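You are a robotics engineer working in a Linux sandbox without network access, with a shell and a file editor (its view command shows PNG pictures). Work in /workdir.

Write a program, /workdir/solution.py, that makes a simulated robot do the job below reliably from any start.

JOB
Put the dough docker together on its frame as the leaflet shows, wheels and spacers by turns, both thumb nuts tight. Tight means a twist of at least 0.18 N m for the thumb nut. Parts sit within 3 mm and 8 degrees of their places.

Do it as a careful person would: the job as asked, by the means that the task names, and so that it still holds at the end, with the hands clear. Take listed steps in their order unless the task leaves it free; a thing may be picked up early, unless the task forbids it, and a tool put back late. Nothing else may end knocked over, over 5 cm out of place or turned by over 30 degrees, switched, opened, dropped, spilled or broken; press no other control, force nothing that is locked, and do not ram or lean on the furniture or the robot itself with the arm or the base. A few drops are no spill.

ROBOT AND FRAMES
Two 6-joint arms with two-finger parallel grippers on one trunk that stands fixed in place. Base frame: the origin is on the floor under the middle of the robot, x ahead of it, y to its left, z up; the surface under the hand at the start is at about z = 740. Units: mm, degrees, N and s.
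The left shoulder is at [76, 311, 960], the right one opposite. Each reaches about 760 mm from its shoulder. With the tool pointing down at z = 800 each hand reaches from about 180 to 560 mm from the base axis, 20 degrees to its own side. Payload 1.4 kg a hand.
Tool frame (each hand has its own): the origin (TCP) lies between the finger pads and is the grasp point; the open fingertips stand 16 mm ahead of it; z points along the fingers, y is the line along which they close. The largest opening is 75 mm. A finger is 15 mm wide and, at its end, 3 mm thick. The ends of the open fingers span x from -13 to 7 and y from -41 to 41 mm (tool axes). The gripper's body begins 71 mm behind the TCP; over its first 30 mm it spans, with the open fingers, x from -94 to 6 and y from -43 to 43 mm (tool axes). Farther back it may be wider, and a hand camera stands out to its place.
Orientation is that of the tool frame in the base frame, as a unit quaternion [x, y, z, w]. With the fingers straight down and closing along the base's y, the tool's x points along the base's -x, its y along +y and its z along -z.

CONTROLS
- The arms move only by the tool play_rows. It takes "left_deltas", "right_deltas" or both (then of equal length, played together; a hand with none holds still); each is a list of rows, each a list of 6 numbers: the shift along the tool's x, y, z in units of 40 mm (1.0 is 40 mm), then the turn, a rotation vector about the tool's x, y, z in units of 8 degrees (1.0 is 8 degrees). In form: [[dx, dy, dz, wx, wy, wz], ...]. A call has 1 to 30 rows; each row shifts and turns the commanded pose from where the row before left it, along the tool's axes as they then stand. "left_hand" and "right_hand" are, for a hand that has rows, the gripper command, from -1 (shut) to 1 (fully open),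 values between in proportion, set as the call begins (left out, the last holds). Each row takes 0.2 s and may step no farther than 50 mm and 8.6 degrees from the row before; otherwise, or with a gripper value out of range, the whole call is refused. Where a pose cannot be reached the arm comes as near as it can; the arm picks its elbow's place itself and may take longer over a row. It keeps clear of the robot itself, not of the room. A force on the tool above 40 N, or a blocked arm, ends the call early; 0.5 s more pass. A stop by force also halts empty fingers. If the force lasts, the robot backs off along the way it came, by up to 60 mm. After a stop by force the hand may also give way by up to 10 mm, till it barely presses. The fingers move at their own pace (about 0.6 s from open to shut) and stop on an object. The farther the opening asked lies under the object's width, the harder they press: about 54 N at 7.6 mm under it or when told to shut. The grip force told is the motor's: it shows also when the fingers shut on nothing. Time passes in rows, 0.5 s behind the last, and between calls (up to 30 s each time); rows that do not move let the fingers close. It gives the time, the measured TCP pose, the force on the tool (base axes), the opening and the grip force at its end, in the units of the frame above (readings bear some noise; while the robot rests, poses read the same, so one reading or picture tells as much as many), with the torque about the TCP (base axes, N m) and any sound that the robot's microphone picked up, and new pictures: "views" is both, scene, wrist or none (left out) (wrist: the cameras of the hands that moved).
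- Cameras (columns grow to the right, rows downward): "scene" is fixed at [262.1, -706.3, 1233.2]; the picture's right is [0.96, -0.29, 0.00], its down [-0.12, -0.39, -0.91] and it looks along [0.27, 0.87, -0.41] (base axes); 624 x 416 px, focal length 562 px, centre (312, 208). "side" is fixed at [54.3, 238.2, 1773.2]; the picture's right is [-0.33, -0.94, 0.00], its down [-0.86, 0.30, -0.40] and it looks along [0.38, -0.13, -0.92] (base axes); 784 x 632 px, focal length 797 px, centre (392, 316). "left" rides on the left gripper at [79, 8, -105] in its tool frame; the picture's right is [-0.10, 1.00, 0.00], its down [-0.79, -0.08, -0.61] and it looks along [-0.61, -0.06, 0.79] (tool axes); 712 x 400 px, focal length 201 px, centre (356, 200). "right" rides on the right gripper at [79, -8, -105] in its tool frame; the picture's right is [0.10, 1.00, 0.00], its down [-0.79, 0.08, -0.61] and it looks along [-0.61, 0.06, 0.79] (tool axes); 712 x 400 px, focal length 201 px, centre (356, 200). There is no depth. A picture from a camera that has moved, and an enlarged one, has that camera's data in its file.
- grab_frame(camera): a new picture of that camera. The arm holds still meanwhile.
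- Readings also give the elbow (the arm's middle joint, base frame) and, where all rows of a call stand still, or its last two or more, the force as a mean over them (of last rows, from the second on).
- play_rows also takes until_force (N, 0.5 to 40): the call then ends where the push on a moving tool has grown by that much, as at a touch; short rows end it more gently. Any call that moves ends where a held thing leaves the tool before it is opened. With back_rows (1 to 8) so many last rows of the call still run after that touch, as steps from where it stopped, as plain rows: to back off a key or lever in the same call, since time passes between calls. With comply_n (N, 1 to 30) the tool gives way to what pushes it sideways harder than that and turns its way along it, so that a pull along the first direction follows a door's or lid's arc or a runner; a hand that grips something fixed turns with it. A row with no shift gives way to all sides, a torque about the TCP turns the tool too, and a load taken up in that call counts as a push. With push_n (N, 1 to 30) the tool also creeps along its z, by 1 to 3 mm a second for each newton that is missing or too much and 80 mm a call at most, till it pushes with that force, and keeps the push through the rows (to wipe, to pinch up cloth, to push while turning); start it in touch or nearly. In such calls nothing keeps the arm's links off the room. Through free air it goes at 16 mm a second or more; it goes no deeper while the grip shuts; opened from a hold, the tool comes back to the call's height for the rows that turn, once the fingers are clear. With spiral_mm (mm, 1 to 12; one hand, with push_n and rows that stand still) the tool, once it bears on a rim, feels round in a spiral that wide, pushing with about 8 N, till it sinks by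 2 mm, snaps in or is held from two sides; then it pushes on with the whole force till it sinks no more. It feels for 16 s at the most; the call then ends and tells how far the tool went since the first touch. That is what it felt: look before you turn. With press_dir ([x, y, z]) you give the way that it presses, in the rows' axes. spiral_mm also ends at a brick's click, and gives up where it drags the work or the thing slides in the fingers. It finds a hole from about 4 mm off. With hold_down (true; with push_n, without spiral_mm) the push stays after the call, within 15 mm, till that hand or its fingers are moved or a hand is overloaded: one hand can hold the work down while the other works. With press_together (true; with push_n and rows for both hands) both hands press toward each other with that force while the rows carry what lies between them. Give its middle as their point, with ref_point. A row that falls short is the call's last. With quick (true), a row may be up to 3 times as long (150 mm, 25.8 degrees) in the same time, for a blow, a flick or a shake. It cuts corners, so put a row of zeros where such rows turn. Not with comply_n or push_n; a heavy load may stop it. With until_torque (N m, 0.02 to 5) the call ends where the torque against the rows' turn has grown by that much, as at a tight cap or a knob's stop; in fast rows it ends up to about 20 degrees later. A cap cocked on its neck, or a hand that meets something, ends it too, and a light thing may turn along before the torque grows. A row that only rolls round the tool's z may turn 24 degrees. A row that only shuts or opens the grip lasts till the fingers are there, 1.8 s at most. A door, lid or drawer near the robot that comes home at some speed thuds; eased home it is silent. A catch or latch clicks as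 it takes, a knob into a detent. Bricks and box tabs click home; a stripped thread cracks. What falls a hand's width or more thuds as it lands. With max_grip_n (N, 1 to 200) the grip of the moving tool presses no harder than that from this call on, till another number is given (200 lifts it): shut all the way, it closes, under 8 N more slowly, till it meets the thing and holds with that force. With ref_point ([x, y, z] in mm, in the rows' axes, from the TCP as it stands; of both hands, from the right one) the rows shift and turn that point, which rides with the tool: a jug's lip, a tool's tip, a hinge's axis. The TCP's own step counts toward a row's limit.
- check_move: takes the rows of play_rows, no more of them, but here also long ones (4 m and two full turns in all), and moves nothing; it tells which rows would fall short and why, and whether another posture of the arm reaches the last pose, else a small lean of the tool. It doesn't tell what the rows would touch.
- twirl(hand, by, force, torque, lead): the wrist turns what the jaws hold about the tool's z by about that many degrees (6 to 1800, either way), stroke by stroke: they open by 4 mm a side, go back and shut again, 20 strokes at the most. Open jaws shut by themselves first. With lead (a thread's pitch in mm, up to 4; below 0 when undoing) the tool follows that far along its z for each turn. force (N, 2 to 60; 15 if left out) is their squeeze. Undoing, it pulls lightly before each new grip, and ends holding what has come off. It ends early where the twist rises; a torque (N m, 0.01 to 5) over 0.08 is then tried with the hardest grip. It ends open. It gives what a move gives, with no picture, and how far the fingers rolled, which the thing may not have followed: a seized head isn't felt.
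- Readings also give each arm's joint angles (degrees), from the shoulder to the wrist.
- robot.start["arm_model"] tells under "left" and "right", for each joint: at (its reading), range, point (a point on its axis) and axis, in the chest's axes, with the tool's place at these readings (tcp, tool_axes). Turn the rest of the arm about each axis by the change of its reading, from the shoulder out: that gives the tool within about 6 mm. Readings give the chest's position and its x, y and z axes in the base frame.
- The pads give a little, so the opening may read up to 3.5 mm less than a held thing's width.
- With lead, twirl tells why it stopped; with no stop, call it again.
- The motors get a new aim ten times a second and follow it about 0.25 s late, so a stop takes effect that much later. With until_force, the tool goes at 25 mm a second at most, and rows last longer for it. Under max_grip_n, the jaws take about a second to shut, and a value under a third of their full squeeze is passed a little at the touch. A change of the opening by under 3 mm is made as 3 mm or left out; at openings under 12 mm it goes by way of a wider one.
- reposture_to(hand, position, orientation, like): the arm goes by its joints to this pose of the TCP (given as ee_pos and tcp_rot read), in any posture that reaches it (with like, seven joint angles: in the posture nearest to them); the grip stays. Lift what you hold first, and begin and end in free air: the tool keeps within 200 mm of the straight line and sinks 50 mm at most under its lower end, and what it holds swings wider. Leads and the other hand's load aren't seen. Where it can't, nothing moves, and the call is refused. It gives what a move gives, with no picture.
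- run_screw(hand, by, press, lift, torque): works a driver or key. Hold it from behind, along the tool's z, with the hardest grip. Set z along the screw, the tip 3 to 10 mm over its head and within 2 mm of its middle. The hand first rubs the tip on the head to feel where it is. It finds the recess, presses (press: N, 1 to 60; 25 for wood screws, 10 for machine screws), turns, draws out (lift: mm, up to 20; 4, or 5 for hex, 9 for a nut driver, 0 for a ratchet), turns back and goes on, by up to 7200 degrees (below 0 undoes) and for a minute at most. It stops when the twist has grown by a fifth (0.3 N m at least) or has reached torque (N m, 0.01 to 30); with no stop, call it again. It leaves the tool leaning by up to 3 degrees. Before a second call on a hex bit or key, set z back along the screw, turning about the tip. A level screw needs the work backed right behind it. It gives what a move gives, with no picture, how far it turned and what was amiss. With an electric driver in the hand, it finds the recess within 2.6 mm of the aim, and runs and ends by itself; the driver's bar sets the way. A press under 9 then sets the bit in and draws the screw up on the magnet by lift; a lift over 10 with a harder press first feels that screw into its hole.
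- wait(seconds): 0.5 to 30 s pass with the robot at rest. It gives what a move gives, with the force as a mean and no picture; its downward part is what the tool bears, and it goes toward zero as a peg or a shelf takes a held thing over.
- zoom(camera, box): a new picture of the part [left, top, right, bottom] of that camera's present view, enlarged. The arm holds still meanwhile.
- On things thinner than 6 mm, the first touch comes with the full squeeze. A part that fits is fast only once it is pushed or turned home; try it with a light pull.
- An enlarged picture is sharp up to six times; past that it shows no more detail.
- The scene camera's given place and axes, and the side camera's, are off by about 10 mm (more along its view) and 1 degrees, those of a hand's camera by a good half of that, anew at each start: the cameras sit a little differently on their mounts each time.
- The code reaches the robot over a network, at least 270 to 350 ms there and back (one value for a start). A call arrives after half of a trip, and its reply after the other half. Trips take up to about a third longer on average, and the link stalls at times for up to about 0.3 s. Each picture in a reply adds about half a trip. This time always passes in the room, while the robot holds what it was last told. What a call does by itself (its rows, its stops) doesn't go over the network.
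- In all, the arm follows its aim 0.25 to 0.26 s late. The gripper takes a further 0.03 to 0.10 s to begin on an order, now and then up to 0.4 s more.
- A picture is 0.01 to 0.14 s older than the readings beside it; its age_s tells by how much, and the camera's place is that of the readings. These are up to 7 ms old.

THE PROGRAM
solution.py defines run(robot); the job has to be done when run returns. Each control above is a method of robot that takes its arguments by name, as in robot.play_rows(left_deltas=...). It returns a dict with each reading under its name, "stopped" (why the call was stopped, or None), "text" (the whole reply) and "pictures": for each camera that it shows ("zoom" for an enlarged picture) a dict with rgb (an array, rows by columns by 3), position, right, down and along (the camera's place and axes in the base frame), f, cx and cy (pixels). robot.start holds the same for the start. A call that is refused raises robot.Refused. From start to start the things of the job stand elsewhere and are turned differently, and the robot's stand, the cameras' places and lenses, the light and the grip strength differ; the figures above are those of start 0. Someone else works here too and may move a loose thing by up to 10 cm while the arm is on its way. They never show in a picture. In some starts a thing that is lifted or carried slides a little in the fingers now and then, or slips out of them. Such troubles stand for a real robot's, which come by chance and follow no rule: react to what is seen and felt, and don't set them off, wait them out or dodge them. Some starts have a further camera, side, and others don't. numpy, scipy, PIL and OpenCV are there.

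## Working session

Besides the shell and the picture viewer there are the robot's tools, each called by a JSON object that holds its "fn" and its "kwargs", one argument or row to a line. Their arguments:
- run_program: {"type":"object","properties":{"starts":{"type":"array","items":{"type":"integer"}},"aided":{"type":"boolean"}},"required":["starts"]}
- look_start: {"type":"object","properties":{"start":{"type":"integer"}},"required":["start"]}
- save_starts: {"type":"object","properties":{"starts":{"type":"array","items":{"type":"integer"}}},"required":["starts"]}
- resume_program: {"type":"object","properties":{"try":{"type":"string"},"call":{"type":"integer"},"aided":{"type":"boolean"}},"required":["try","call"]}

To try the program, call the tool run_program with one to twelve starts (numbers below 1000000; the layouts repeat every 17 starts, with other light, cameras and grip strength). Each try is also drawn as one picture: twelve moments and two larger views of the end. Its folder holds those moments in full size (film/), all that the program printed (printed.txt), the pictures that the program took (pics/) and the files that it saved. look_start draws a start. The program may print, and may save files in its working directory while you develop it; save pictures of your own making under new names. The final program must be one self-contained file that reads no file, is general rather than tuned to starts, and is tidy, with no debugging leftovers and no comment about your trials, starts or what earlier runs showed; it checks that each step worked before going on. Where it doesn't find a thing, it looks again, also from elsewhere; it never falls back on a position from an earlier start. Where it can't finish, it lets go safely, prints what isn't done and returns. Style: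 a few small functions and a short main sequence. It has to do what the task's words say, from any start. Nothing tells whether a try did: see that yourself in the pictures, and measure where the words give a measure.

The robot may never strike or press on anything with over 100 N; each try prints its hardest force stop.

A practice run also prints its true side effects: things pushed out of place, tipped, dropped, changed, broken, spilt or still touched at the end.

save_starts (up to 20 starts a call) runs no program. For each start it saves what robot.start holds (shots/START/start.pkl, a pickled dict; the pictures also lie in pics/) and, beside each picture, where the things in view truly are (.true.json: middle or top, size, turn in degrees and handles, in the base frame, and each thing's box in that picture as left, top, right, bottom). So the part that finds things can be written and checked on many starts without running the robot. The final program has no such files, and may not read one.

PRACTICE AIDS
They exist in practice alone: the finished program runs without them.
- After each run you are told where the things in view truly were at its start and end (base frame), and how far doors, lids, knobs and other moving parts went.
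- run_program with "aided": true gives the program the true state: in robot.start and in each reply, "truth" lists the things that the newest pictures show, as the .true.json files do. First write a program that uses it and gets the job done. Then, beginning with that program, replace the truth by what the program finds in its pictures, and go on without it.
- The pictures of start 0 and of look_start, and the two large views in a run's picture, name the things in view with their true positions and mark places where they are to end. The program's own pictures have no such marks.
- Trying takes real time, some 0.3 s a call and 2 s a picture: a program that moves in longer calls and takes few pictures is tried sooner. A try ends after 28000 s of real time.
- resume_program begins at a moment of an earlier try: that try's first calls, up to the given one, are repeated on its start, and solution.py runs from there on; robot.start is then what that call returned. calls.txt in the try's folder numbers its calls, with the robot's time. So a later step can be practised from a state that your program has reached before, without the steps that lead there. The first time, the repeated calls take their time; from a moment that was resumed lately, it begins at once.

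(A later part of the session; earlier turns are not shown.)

View /workdir/m_side0.png

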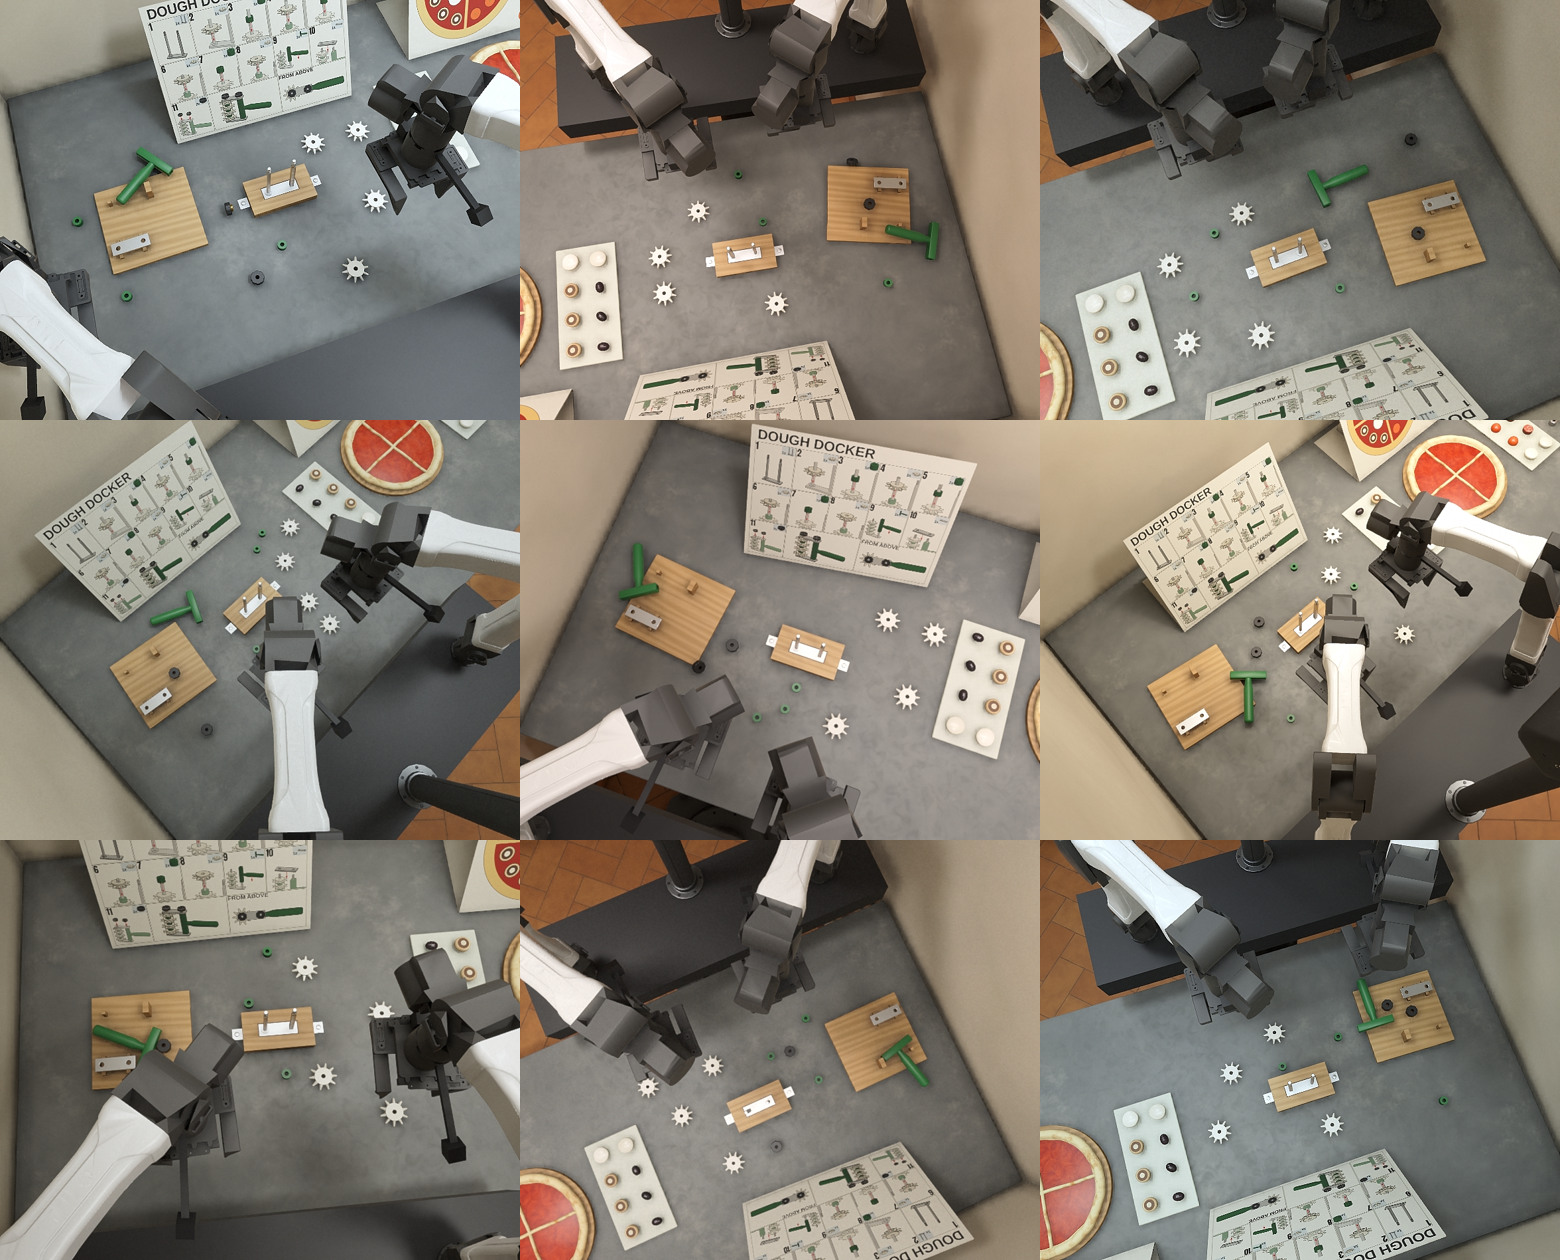

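View /workdir/m_side1.png

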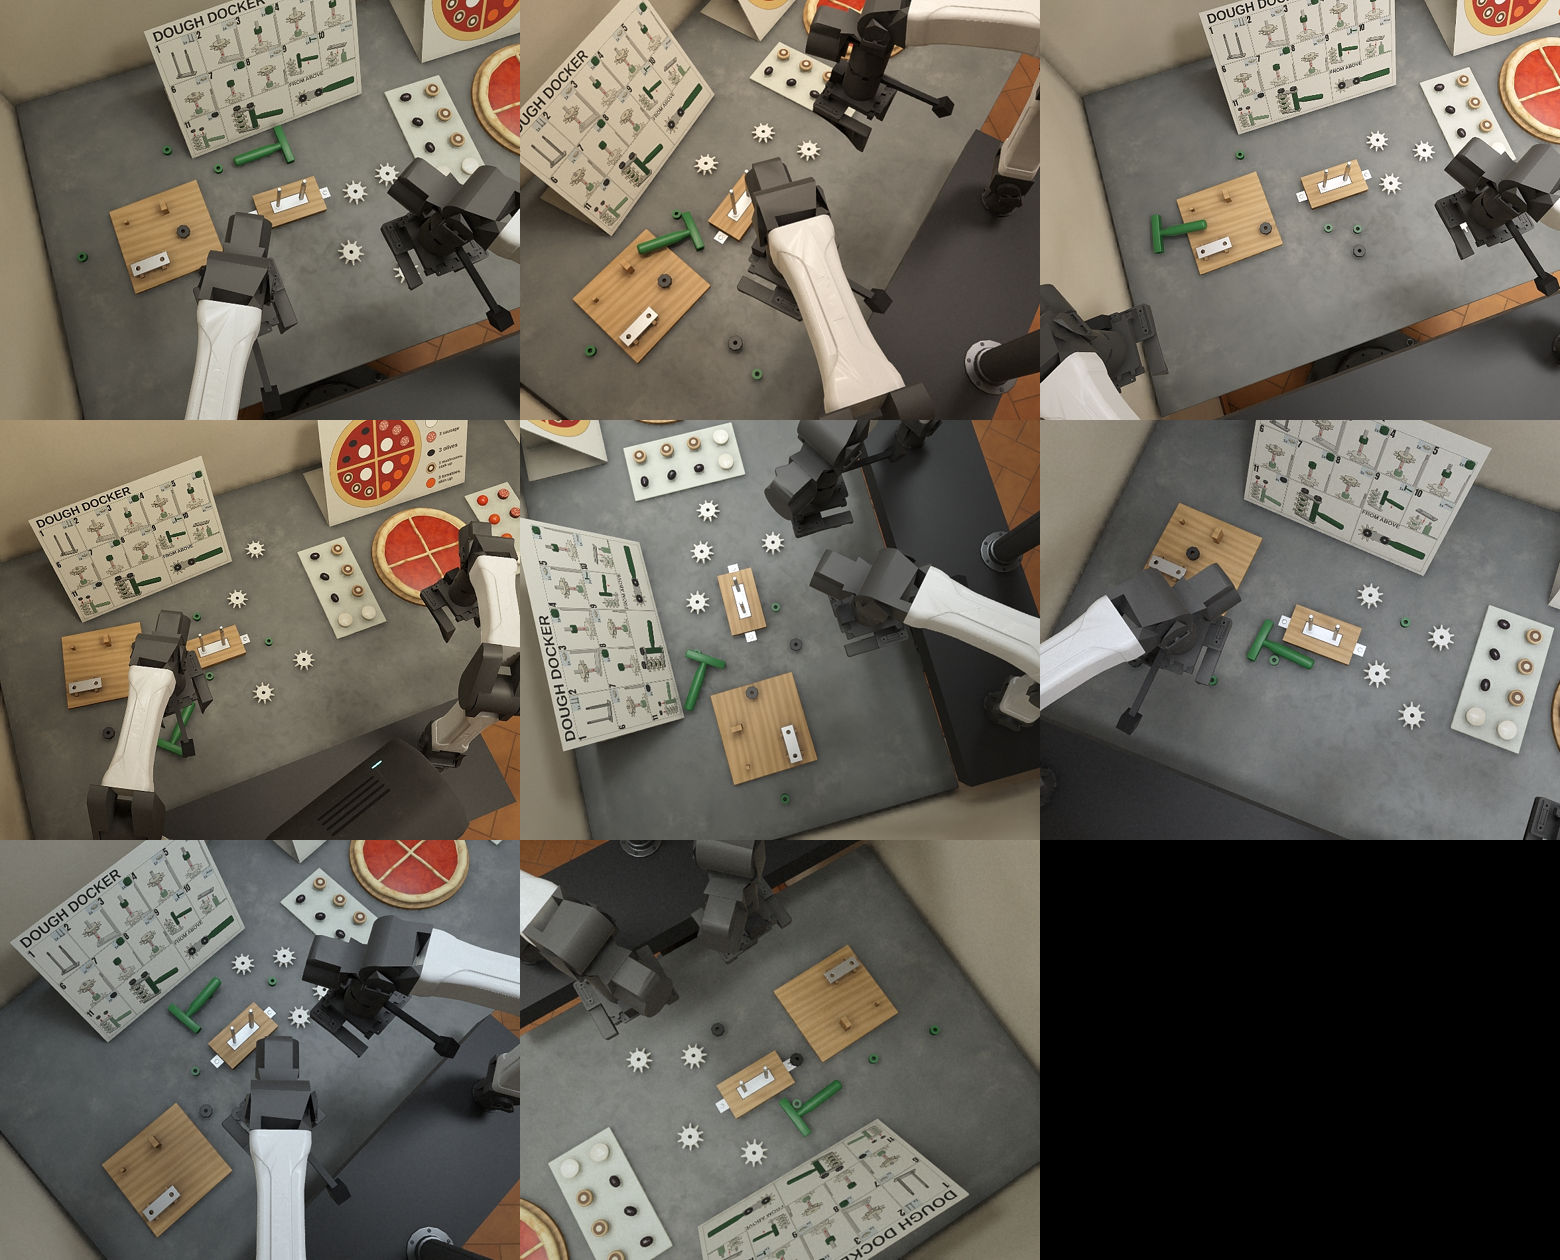

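View /workdir/m_scene0.png

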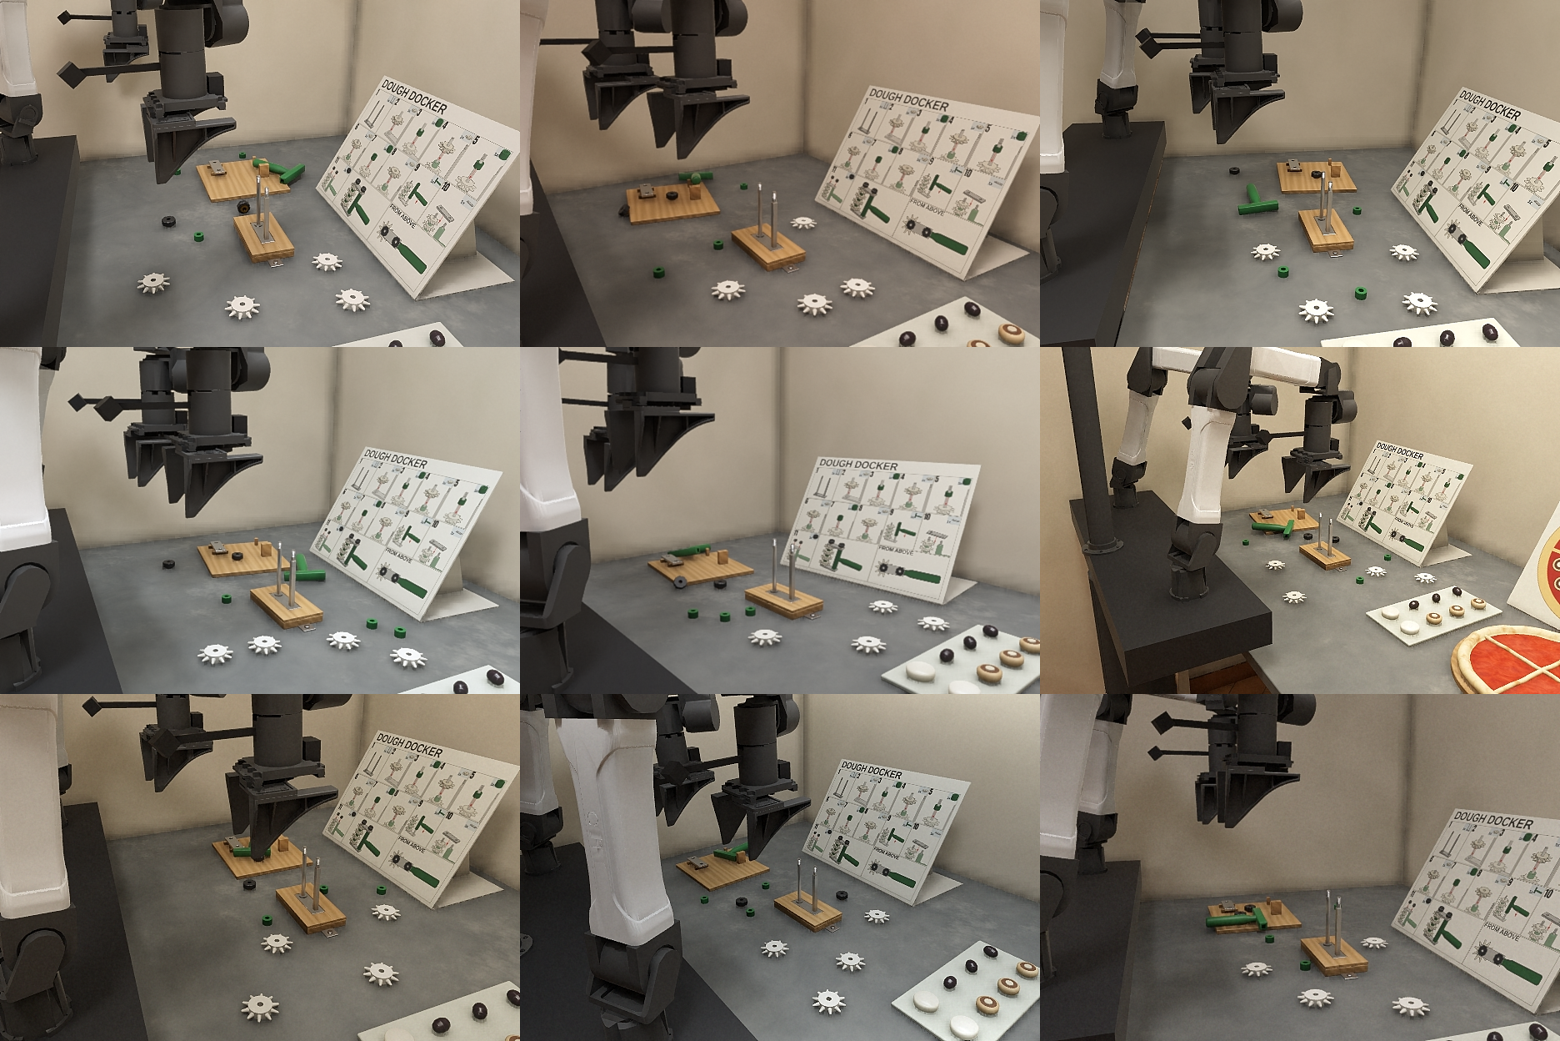

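View /workdir/m_scene1.png

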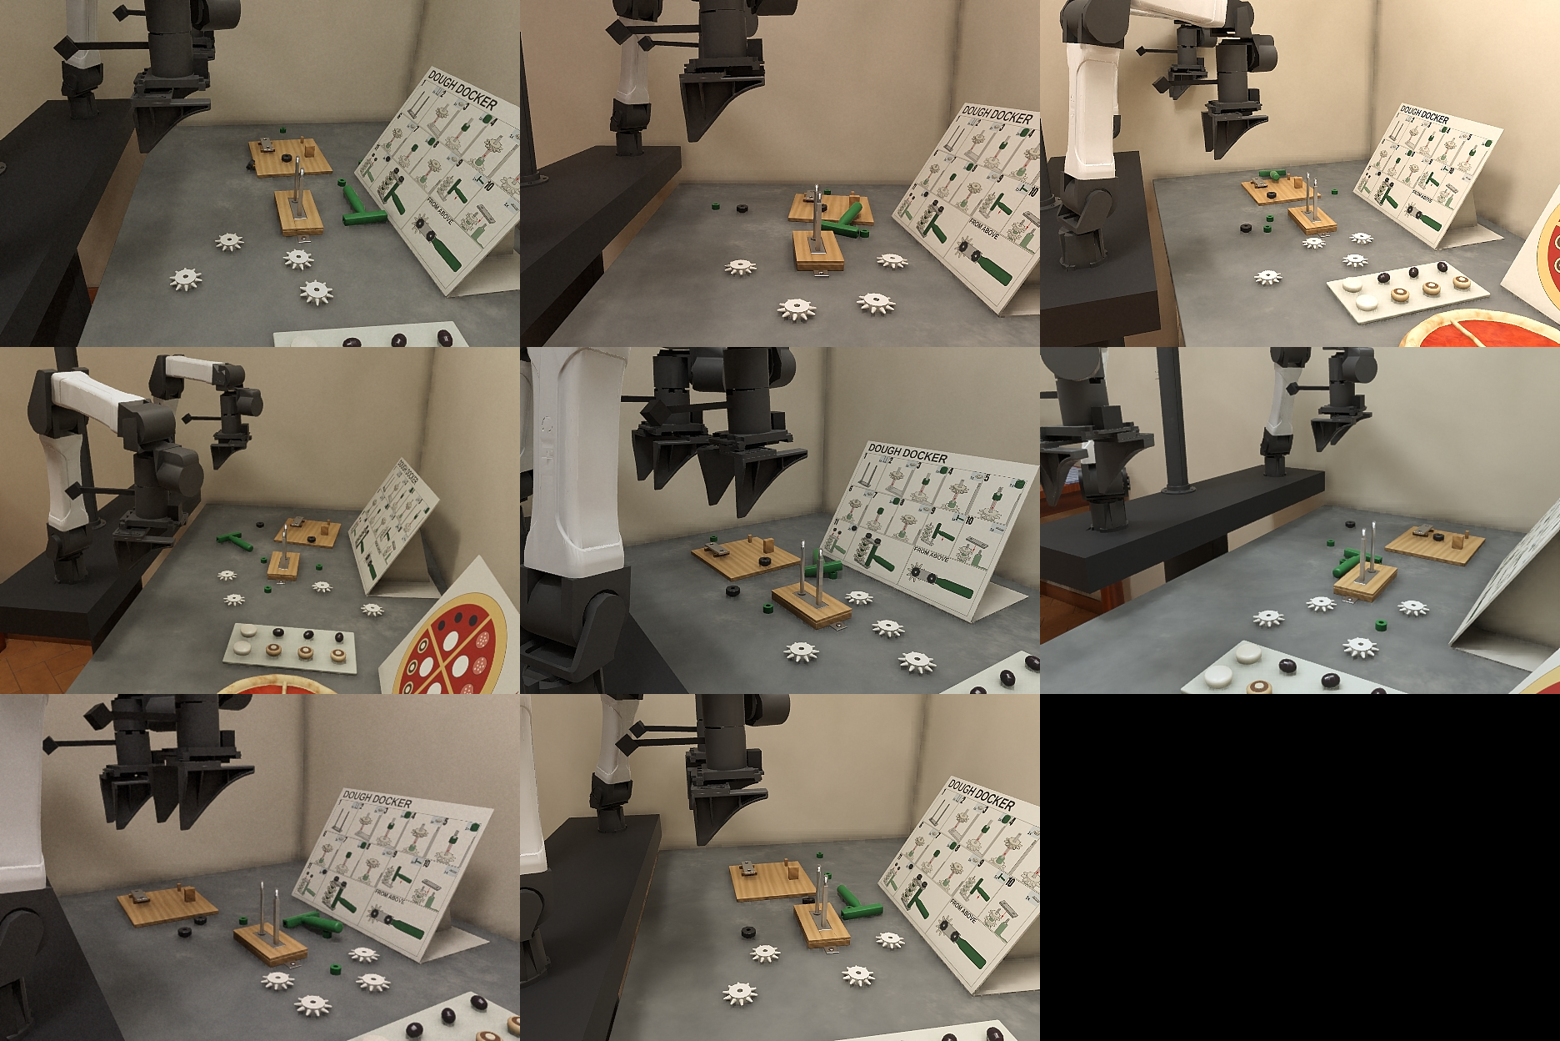

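```bash
cd /workdir; cat > solution.py <<'E'
import numpy as np
from PIL import Image
def run(robot):
    def z(cam,box,name):
        r=robot.zoom(camera=cam,box=box)
        p=r['pictures']['zoom']
        print(name,p['rgb'].shape,{k:v for k,v in p.items() if k!='rgb'}, r.get('time'))
        Image.fromarray(p['rgb']).save(name+'.png')
        return r
    r=z('side',[330,0,710,280],'z_leaf')
    print(r['text'])
    z('side',[335,20,520,160],'z_leaf1')
    z('side',[500,40,700,190],'z_leaf2')
    z('side',[335,130,520,260],'z_leaf3')
    z('side',[480,130,680,270],'z_leaf4')
    z('side',[360,290,510,410],'z_frame')
    z('side',[130,170,340,390],'z_board')
    z('scene',[260,220,380,330],'z_frame_s')
    z('scene',[140,220,290,320],'z_board_s')
E
```

```text
(no output)
```

{"fn": "run_program", "kwargs": {
  "starts": [4],
  "aided": true
}}

```text
start 4: the program ran to its end; ended at 7 s after 9 calls; force stops 0; side effects: none; picture: runs/002_start4/film.png
truly, at the start (base frame, mm): spiked wheel middle [428.0, -165.0, 746.0], turned -108.0 degrees; spacer ring middle [391.0, -4.0, 746.0], turned 166.0 degrees; spiked wheel middle [684.0, -203.0, 746.0], turned -2.0 degrees; spacer ring middle [477.0, -61.0, 746.0], turned -40.0 degrees; spiked wheel middle [536.0, -289.0, 746.0], turned 178.0 degrees; spacer ring middle [427.0, -53.0, 746.0], turned 103.0 degrees; spiked wheel middle [686.0, -309.0, 746.0], turned 177.0 degrees; docker handle middle [610.0, 356.0, 758.0], turned 26.0 degrees; side plate middle [511.0, 302.0, 761.0], turned -97.0 degrees; thumb nut middle [450.0, 151.0, 753.0], turned 44.0 degrees; thumb nut middle [518.0, 99.0, 747.0], turned -107.0 degrees; dough docker frame middle [557.0, -60.0, 810.0], turned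 -90.0 degrees; parts board middle [555.0, 246.0, 762.0], turned -97.0 degrees
truly, at the end (base frame, mm): spiked wheel middle [428.0, -165.0, 746.0], turned -108.0 degrees; spacer ring middle [391.0, -4.0, 746.0], turned 166.0 degrees; spiked wheel middle [684.0, -203.0, 746.0], turned -2.0 degrees; spacer ring middle [477.0, -61.0, 746.0], turned -40.0 degrees; spiked wheel middle [536.0, -289.0, 746.0], turned 178.0 degrees; spacer ring middle [427.0, -53.0, 746.0], turned 103.0 degrees; spiked wheel middle [686.0, -309.0, 746.0], turned 177.0 degrees; docker handle middle [610.0, 356.0, 758.0], turned 26.0 degrees; side plate middle [511.0, 302.0, 761.0], turned -97.0 degrees; thumb nut middle [450.0, 151.0, 753.0], turned 44.0 degrees; thumb nut middle [518.0, 99.0, 747.0], turned -107.0 degrees; dough docker frame middle [557.0, -60.0, 810.0], turned -90.0 degrees; parts board middle [555.0, 246.0, 762.0], turned -97.0 degrees
z_leaf (632, 784, 3) {'position': array([ 320.3,  -73.8, 1839. ]), 'right': array([ 0.3236, -0.9462,  0.    ]), 'down': array([-0.9169, -0.3136, -0.2468]), 'along': array([ 0.2335,  0.0799, -0.9691]), 'f': 1611.2, 'cx': 127.9, 'cy': 652.0, 'age_s': 0.02} None
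2.06 times; it has an f, cx and cy of its own
z_leaf1 (632, 784, 3) {'position': array([ 320.3,  -73.8, 1839. ]), 'right': array([ 0.3236, -0.9462,  0.    ]), 'down': array([-0.9169, -0.3136, -0.2468]), 'along': array([ 0.2335,  0.0799, -0.9691]), 'f': 3309.5, 'cx': 241.6, 'cy': 1273.8, 'age_s': 0.027} None
z_leaf2 (632, 784, 3) {'position': array([ 320.3,  -73.8, 1839. ]), 'right': array([ 0.3236, -0.9462,  0.    ]), 'down': array([-0.9169, -0.3136, -0.2468]), 'along': array([ 0.2335,  0.0799, -0.9691]), 'f': 3061.3, 'cx': -423.4, 'cy': 1103.9, 'age_s': 0.044} None
z_leaf3 (632, 784, 3) {'position': array([ 320.3,  -73.8, 1839. ]), 'right': array([ 0.3236, -0.9462,  0.    ]), 'down': array([-0.9169, -0.3136, -0.2468]), 'along': array([ 0.2335,  0.0799, -0.9691]), 'f': 3309.5, 'cx': 241.6, 'cy': 828.8, 'age_s': 0.037} None
z_leaf4 (632, 784, 3) {'position': array([ 320.3,  -73.8, 1839. ]), 'right': array([ 0.3236, -0.9462,  0.    ]), 'down': array([-0.9169, -0.3136, -0.2468]), 'along': array([ 0.2335,  0.0799, -0.9691]), 'f': 3061.3, 'cx': -345.0, 'cy': 770.7, 'age_s': 0.02} None
z_frame (632, 784, 3) {'position': array([ 320.3,  -73.8, 1839. ]), 'right': array([ 0.3236, -0.9462,  0.    ]), 'down': array([-0.9169, -0.3136, -0.2468]), 'along': array([ 0.2335,  0.0799, -0.9691]), 'f': 4081.7, 'cx': 167.3, 'cy': 138.3, 'age_s': 0.03} None
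z_board (632, 784, 3) {'position': array([ 320.3,  -73.8, 1839. ]), 'right': array([ 0.3236, -0.9462,  0.    ]), 'down': array([-0.9169, -0.3136, -0.2468]), 'along': array([ 0.2335,  0.0799, -0.9691]), 'f': 2243.4, 'cx': 843.0, 'cy': 419.4, 'age_s': 0.017} None
z_frame_s (416, 624, 3) {'position': array([ -23.2, -718.4, 1073.6]), 'right': array([ 0.7568, -0.6536,  0.    ]), 'down': array([-0.1263, -0.1462, -0.9812]), 'along': array([ 0.6413,  0.7425, -0.1932]), 'f': 2161.2, 'cx': 281.7, 'cy': -45.4, 'age_s': 0.038} None
z_board_s (416, 624, 3) {'position': array([ -23.2, -718.4, 1073.6]), 'right': array([ 0.7568, -0.6536,  0.    ]), 'down': array([-0.1263, -0.1462, -0.9812]), 'along': array([ 0.6413,  0.7425, -0.1932]), 'f': 2377.3, 'cx': 715.5, 'cy': -49.9, 'age_s': 0.032} None
```

```bash
cd /workdir; ls runs/002_start4 runs/002_start4/*; cat runs/002_start4/calls.txt; cat > mont.py <<'E'
import sys
from PIL import Image
def mont(files,out,cols=2,w=None):
    ims=[Image.open(f).convert('RGB') for f in files]
    if w: ims=[i.resize((w,int(i.size[1]*w/i.size[0]))) for i in ims]
    W=max(i.size[0] for i in ims);H=max(i.size[1] for i in ims)
    rows=(len(ims)+cols-1)//cols
    M=Image.new('RGB',(W*cols,H*rows))
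    for k,i in enumerate(ims): M.paste(i,((k%cols)*W,(k//cols)*H))
    M.save(out)
if __name__=='__main__':
    mont(sys.argv[4:],sys.argv[1],int(sys.argv[2]),int(sys.argv[3]) or None)
E
cd runs/002_start4; python3 ../../mont.py ../../a.png 2 0 z_leaf[1-4].png;  python3 ../../mont.py ../../b.png 2 0 z_frame.png z_board.png z_frame_s.png z_board_s.png
```

```text
runs/002_start4/calls.txt
runs/002_start4/film.png
runs/002_start4/printed.txt
runs/002_start4/solution.py
runs/002_start4/z_board.png
runs/002_start4/z_board_s.png
runs/002_start4/z_frame.png
runs/002_start4/z_frame_s.png
runs/002_start4/z_leaf.png
runs/002_start4/z_leaf1.png
runs/002_start4/z_leaf2.png
runs/002_start4/z_leaf3.png
runs/002_start4/z_leaf4.png

runs/002_start4:
calls.txt
film
film.png
pics
printed.txt
solution.py
z_board.png
z_board_s.png
z_frame.png
z_frame_s.png
z_leaf.png
z_leaf1.png
z_leaf2.png
z_leaf3.png
z_leaf4.png

runs/002_start4/film:
00_0s.png
01_0s.png
02_0s.png
03_6s.png
04_6s.png
05_6s.png
06_6s.png
07_6s.png
08_6s.png
09_7s.png
10_7s.png
11_7s.png

runs/002_start4/pics:
000_left.json
000_left.png
000_right.json
000_right.png
000_scene.json
000_scene.png
000_side.json
000_side.png
001_zoom.json
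001_zoom.png
002_zoom.json
002_zoom.png
003_zoom.json
003_zoom.png
004_zoom.json
004_zoom.png
005_zoom.json
005_zoom.png
006_zoom.json
006_zoom.png
007_zoom.json
007_zoom.png
008_zoom.json
008_zoom.png
010_zoom.json
010_zoom.png
1 0.3 s zoom
2 1.0 s zoom
3 1.7 s zoom
4 2.5 s zoom
5 3.3 s zoom
6 4.0 s zoom
7 4.8 s zoom
8 5.6 s zoom
9 6.2 s zoom
```

View /workdir/a.png

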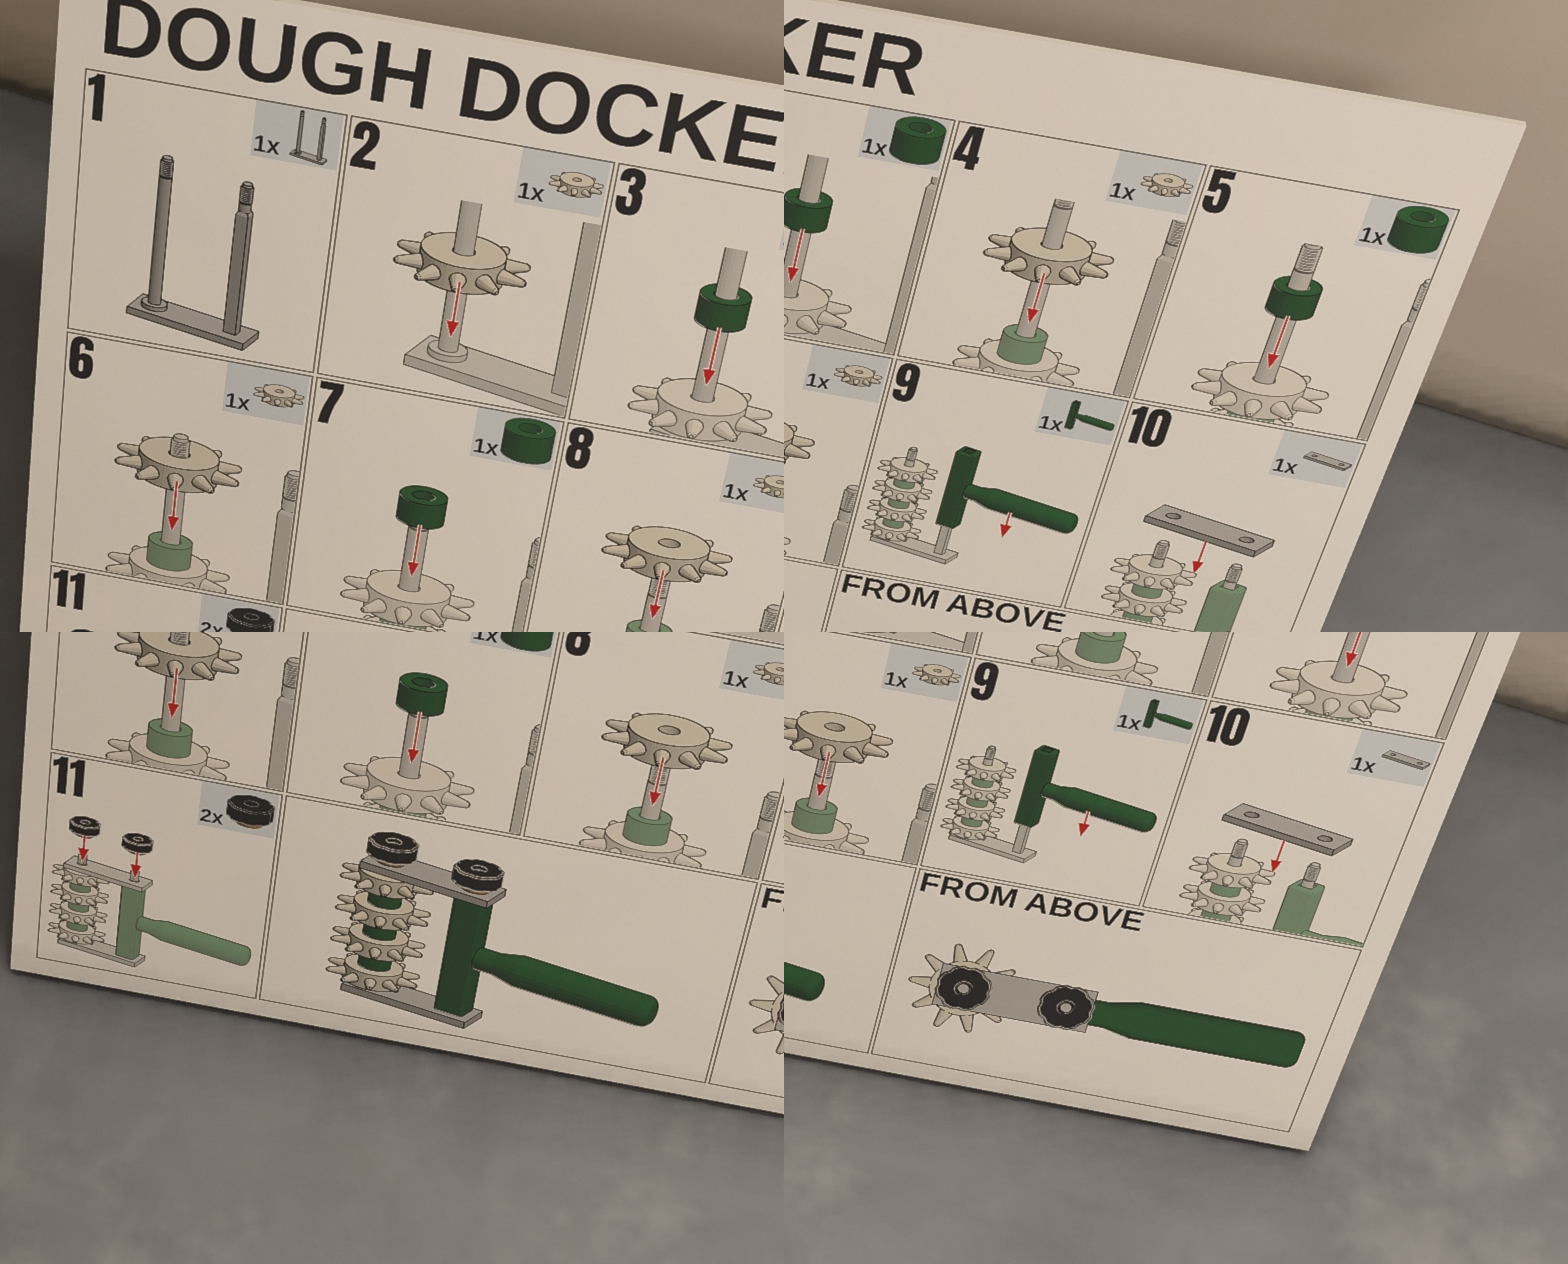

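View /workdir/b.png

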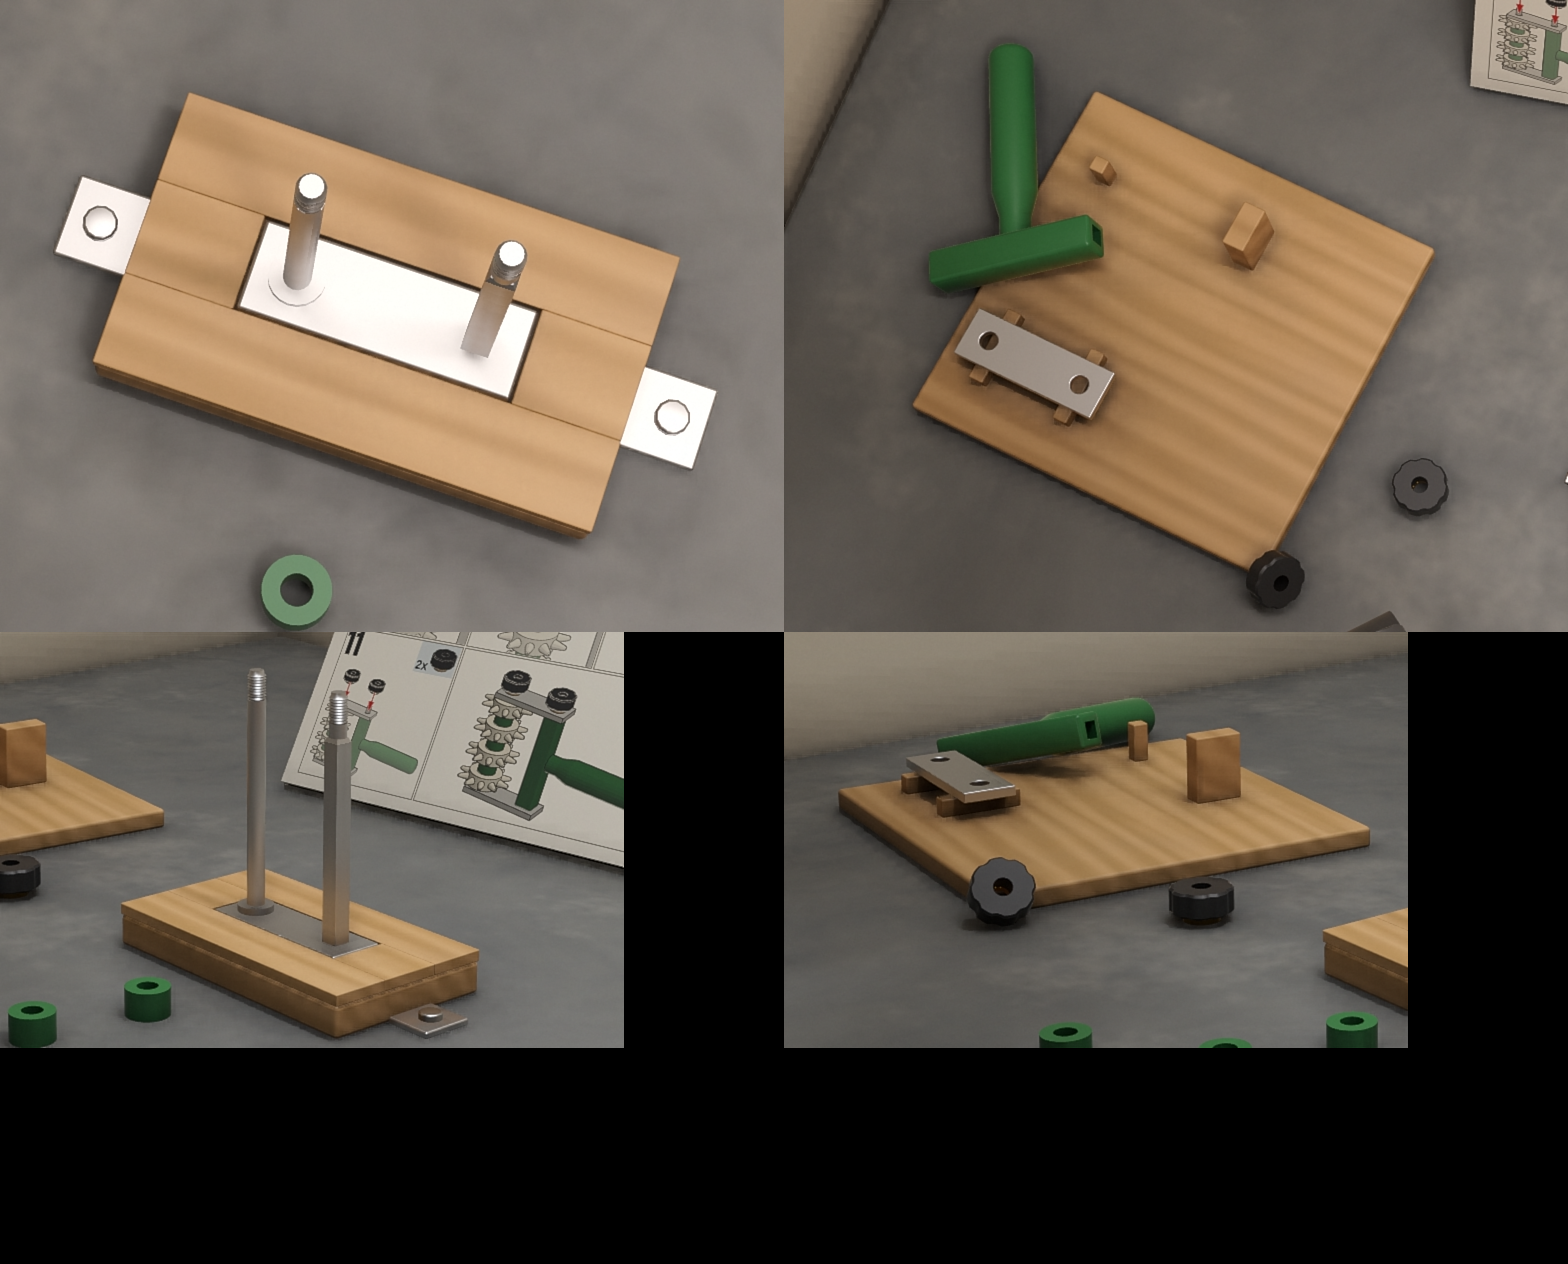

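View /workdir/runs/002_start4/film.png

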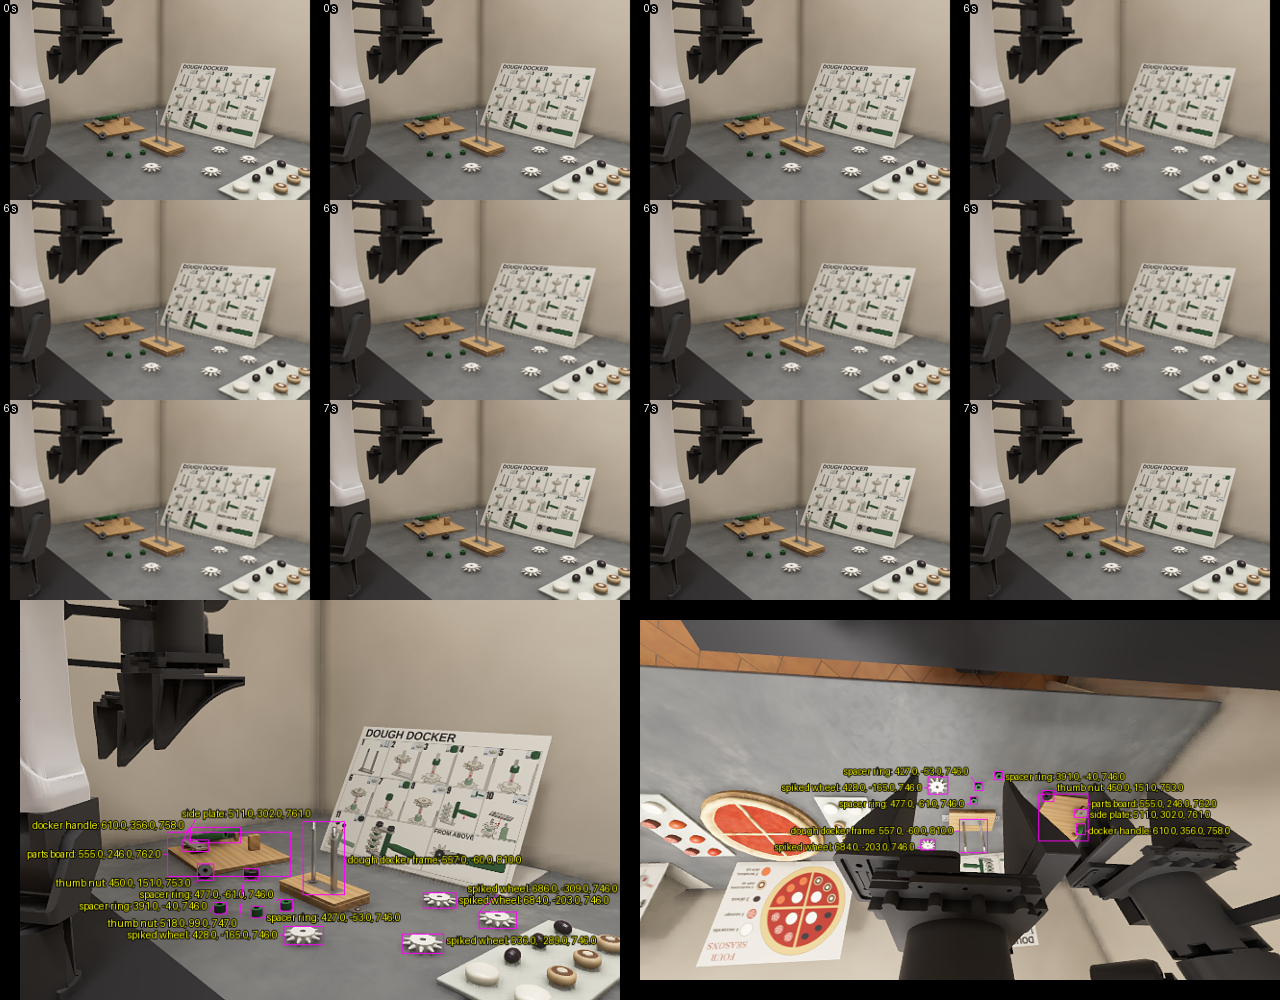

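```bash
cd /workdir; cat > kin.py <<'E'
import numpy as np
from scipy.spatial.transform import Rotation as Rot
def rot(v): return Rot.from_rotvec(v).as_matrix()
def rotvec(R): return Rot.from_matrix(R).as_rotvec()
def pose(R,p):
    T=np.eye(4);T[:3,:3]=R;T[:3,3]=p;return T
def read(r,h): return pose(Rot.from_quat(r[h+'_tcp_rot']).as_matrix(),r[h+'_ee_pos'])
J=[0,1,3,4,5,6]
def joints(r,h): return np.radians(np.array(r[h+'_joint angles'])[J])
class Model:
    def __init__(s,start,h):
        m=start['arm_model'][h]
        C=np.array(start['chest axes']).T; c=np.array(start['chest position'])
        s.at=np.radians(np.array(m['at'])[J]); s.range=np.radians(np.array(m['range'])[J])
        s.point=np.array(m['point'])[J]@C.T+c; s.axis=np.array(m['axis'])[J]@C.T
        s.axis/=np.linalg.norm(s.axis,axis=1)[:,None]
        R=Rot.from_matrix(C@np.array(m['tool_axes']).T).as_matrix()
        s.T0=pose(R,C@m['tcp']+c)
    def chain(s,q):
        T=np.eye(4);P=[];A=[]
        for p,a,d in zip(s.point,s.axis,q-s.at):
            P.append(T[:3,:3]@p+T[:3,3]);A.append(T[:3,:3]@a)
            R=rot(a*d);T=T@pose(R,p-R@p)
        return T@s.T0,np.array(P),np.array(A)
    def fk(s,q): return s.chain(q)[0]
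    def jac(s,q):
        T,P,A=s.chain(q)
        return T,np.vstack([np.cross(A,T[:3,3]-P).T,A.T])
    def ik(s,G,q,n=60):
        q=q.copy();W=np.array([1,1,1,200,200,200.])
        for _ in range(n):
            T,Jm=s.jac(q)
            e=np.r_[G[:3,3]-T[:3,3],rotvec(G[:3,:3]@T[:3,:3].T)]*W
            if np.linalg.norm(e)<1e-3:break
            Jm=Jm*W[:,None]
            d=np.linalg.solve(Jm.T@Jm+np.eye(6)*(1+np.linalg.norm(e)),Jm.T@e)
            q=np.clip(q+d*min(1,0.3/np.abs(d).max()),s.range[:,0],s.range[:,1])
        return q,np.linalg.norm(e)
def row(A,B):
    D=np.linalg.inv(A)@B
    return list(np.r_[D[:3,3]/40,np.degrees(rotvec(D[:3,:3]))/8].astype(float))
def rows_to(A,B,mm=30,deg=6,n=1):
    v=rotvec(A[:3,:3].T@B[:3,:3]);d=B[:3,3]-A[:3,3]
    n=int(max(n,np.ceil(np.linalg.norm(d)/mm),np.ceil(np.degrees(np.linalg.norm(v))/deg)))
    Ts=[pose(A[:3,:3]@rot(v*i/n),A[:3,3]+d*i/n) for i in range(n+1)]
    return [row(a,b) for a,b in zip(Ts,Ts[1:])]
def down(p,yaw=0,tilt=0):
    return pose(rot([0,0,np.radians(yaw)])@rot([0,-np.radians(tilt),0])@np.diag([-1.,1,-1]),p)
E
cat > exp1.py <<'E'
import time,pickle
def run(robot):
    np.set_printoptions(precision=2,suppress=True,linewidth=200)
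    h='right';M=Model(robot.start,h)
    cmd=read(robot.start,h);r=robot.start;log=[]
    def play(rows,tag,**k):
        nonlocal cmd,r
        t=time.time()
        r=robot.play_rows(**{h+'_deltas':rows},**k)
        for w in rows: cmd=cmd@pose(rot(np.radians(np.array(w[3:])*8)),np.array(w[:3])*40)
        T=read(r,h);q=joints(r,h);qc,e=M.ik(cmd,q)
        print(tag,'t',r['time'],'pos',T[:3,3],'err',T[:3,3]-cmd[:3,3],np.degrees(rotvec(T[:3,:3]@cmd[:3,:3].T)),'dq',np.degrees(q-qc),'fk',M.fk(q)[:3,3]-T[:3,3],'F',r[h+'_ft_force'],r['stopped'],'%.1f'%(time.time()-t))
        log.append((tag,cmd.copy(),{k:v for k,v in r.items() if k!='pictures'}))
    play([[0]*6],'zero');print(r['text']);print(r.keys())
    play(rows_to(cmd,down([430,-200,920],15,20)),'go');print(r['text'])
    for i in range(3): play([[0]*6],'zero')
    for d in ([1,0,0],[-1,0,0],[0,1,0],[0,-1,0],[0,0,1],[0,0,-1]):
        for i in range(7):
            play(rows_to(cmd,pose(cmd[:3,:3],cmd[:3,3]+np.array(d)*2)),str(d))
    for d in ([1,0,0],[-1,0,0],[0,1,0],[0,-1,0],[0,0,1],[0,0,-1]):
        play(rows_to(cmd,pose(cmd[:3,:3],cmd[:3,3]+np.array(d)*40)),'big'+str(d))
    pickle.dump(log,open('log.pkl','wb'))
E
cat kin.py exp1.py > solution.py
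```

```text
(no output)
```

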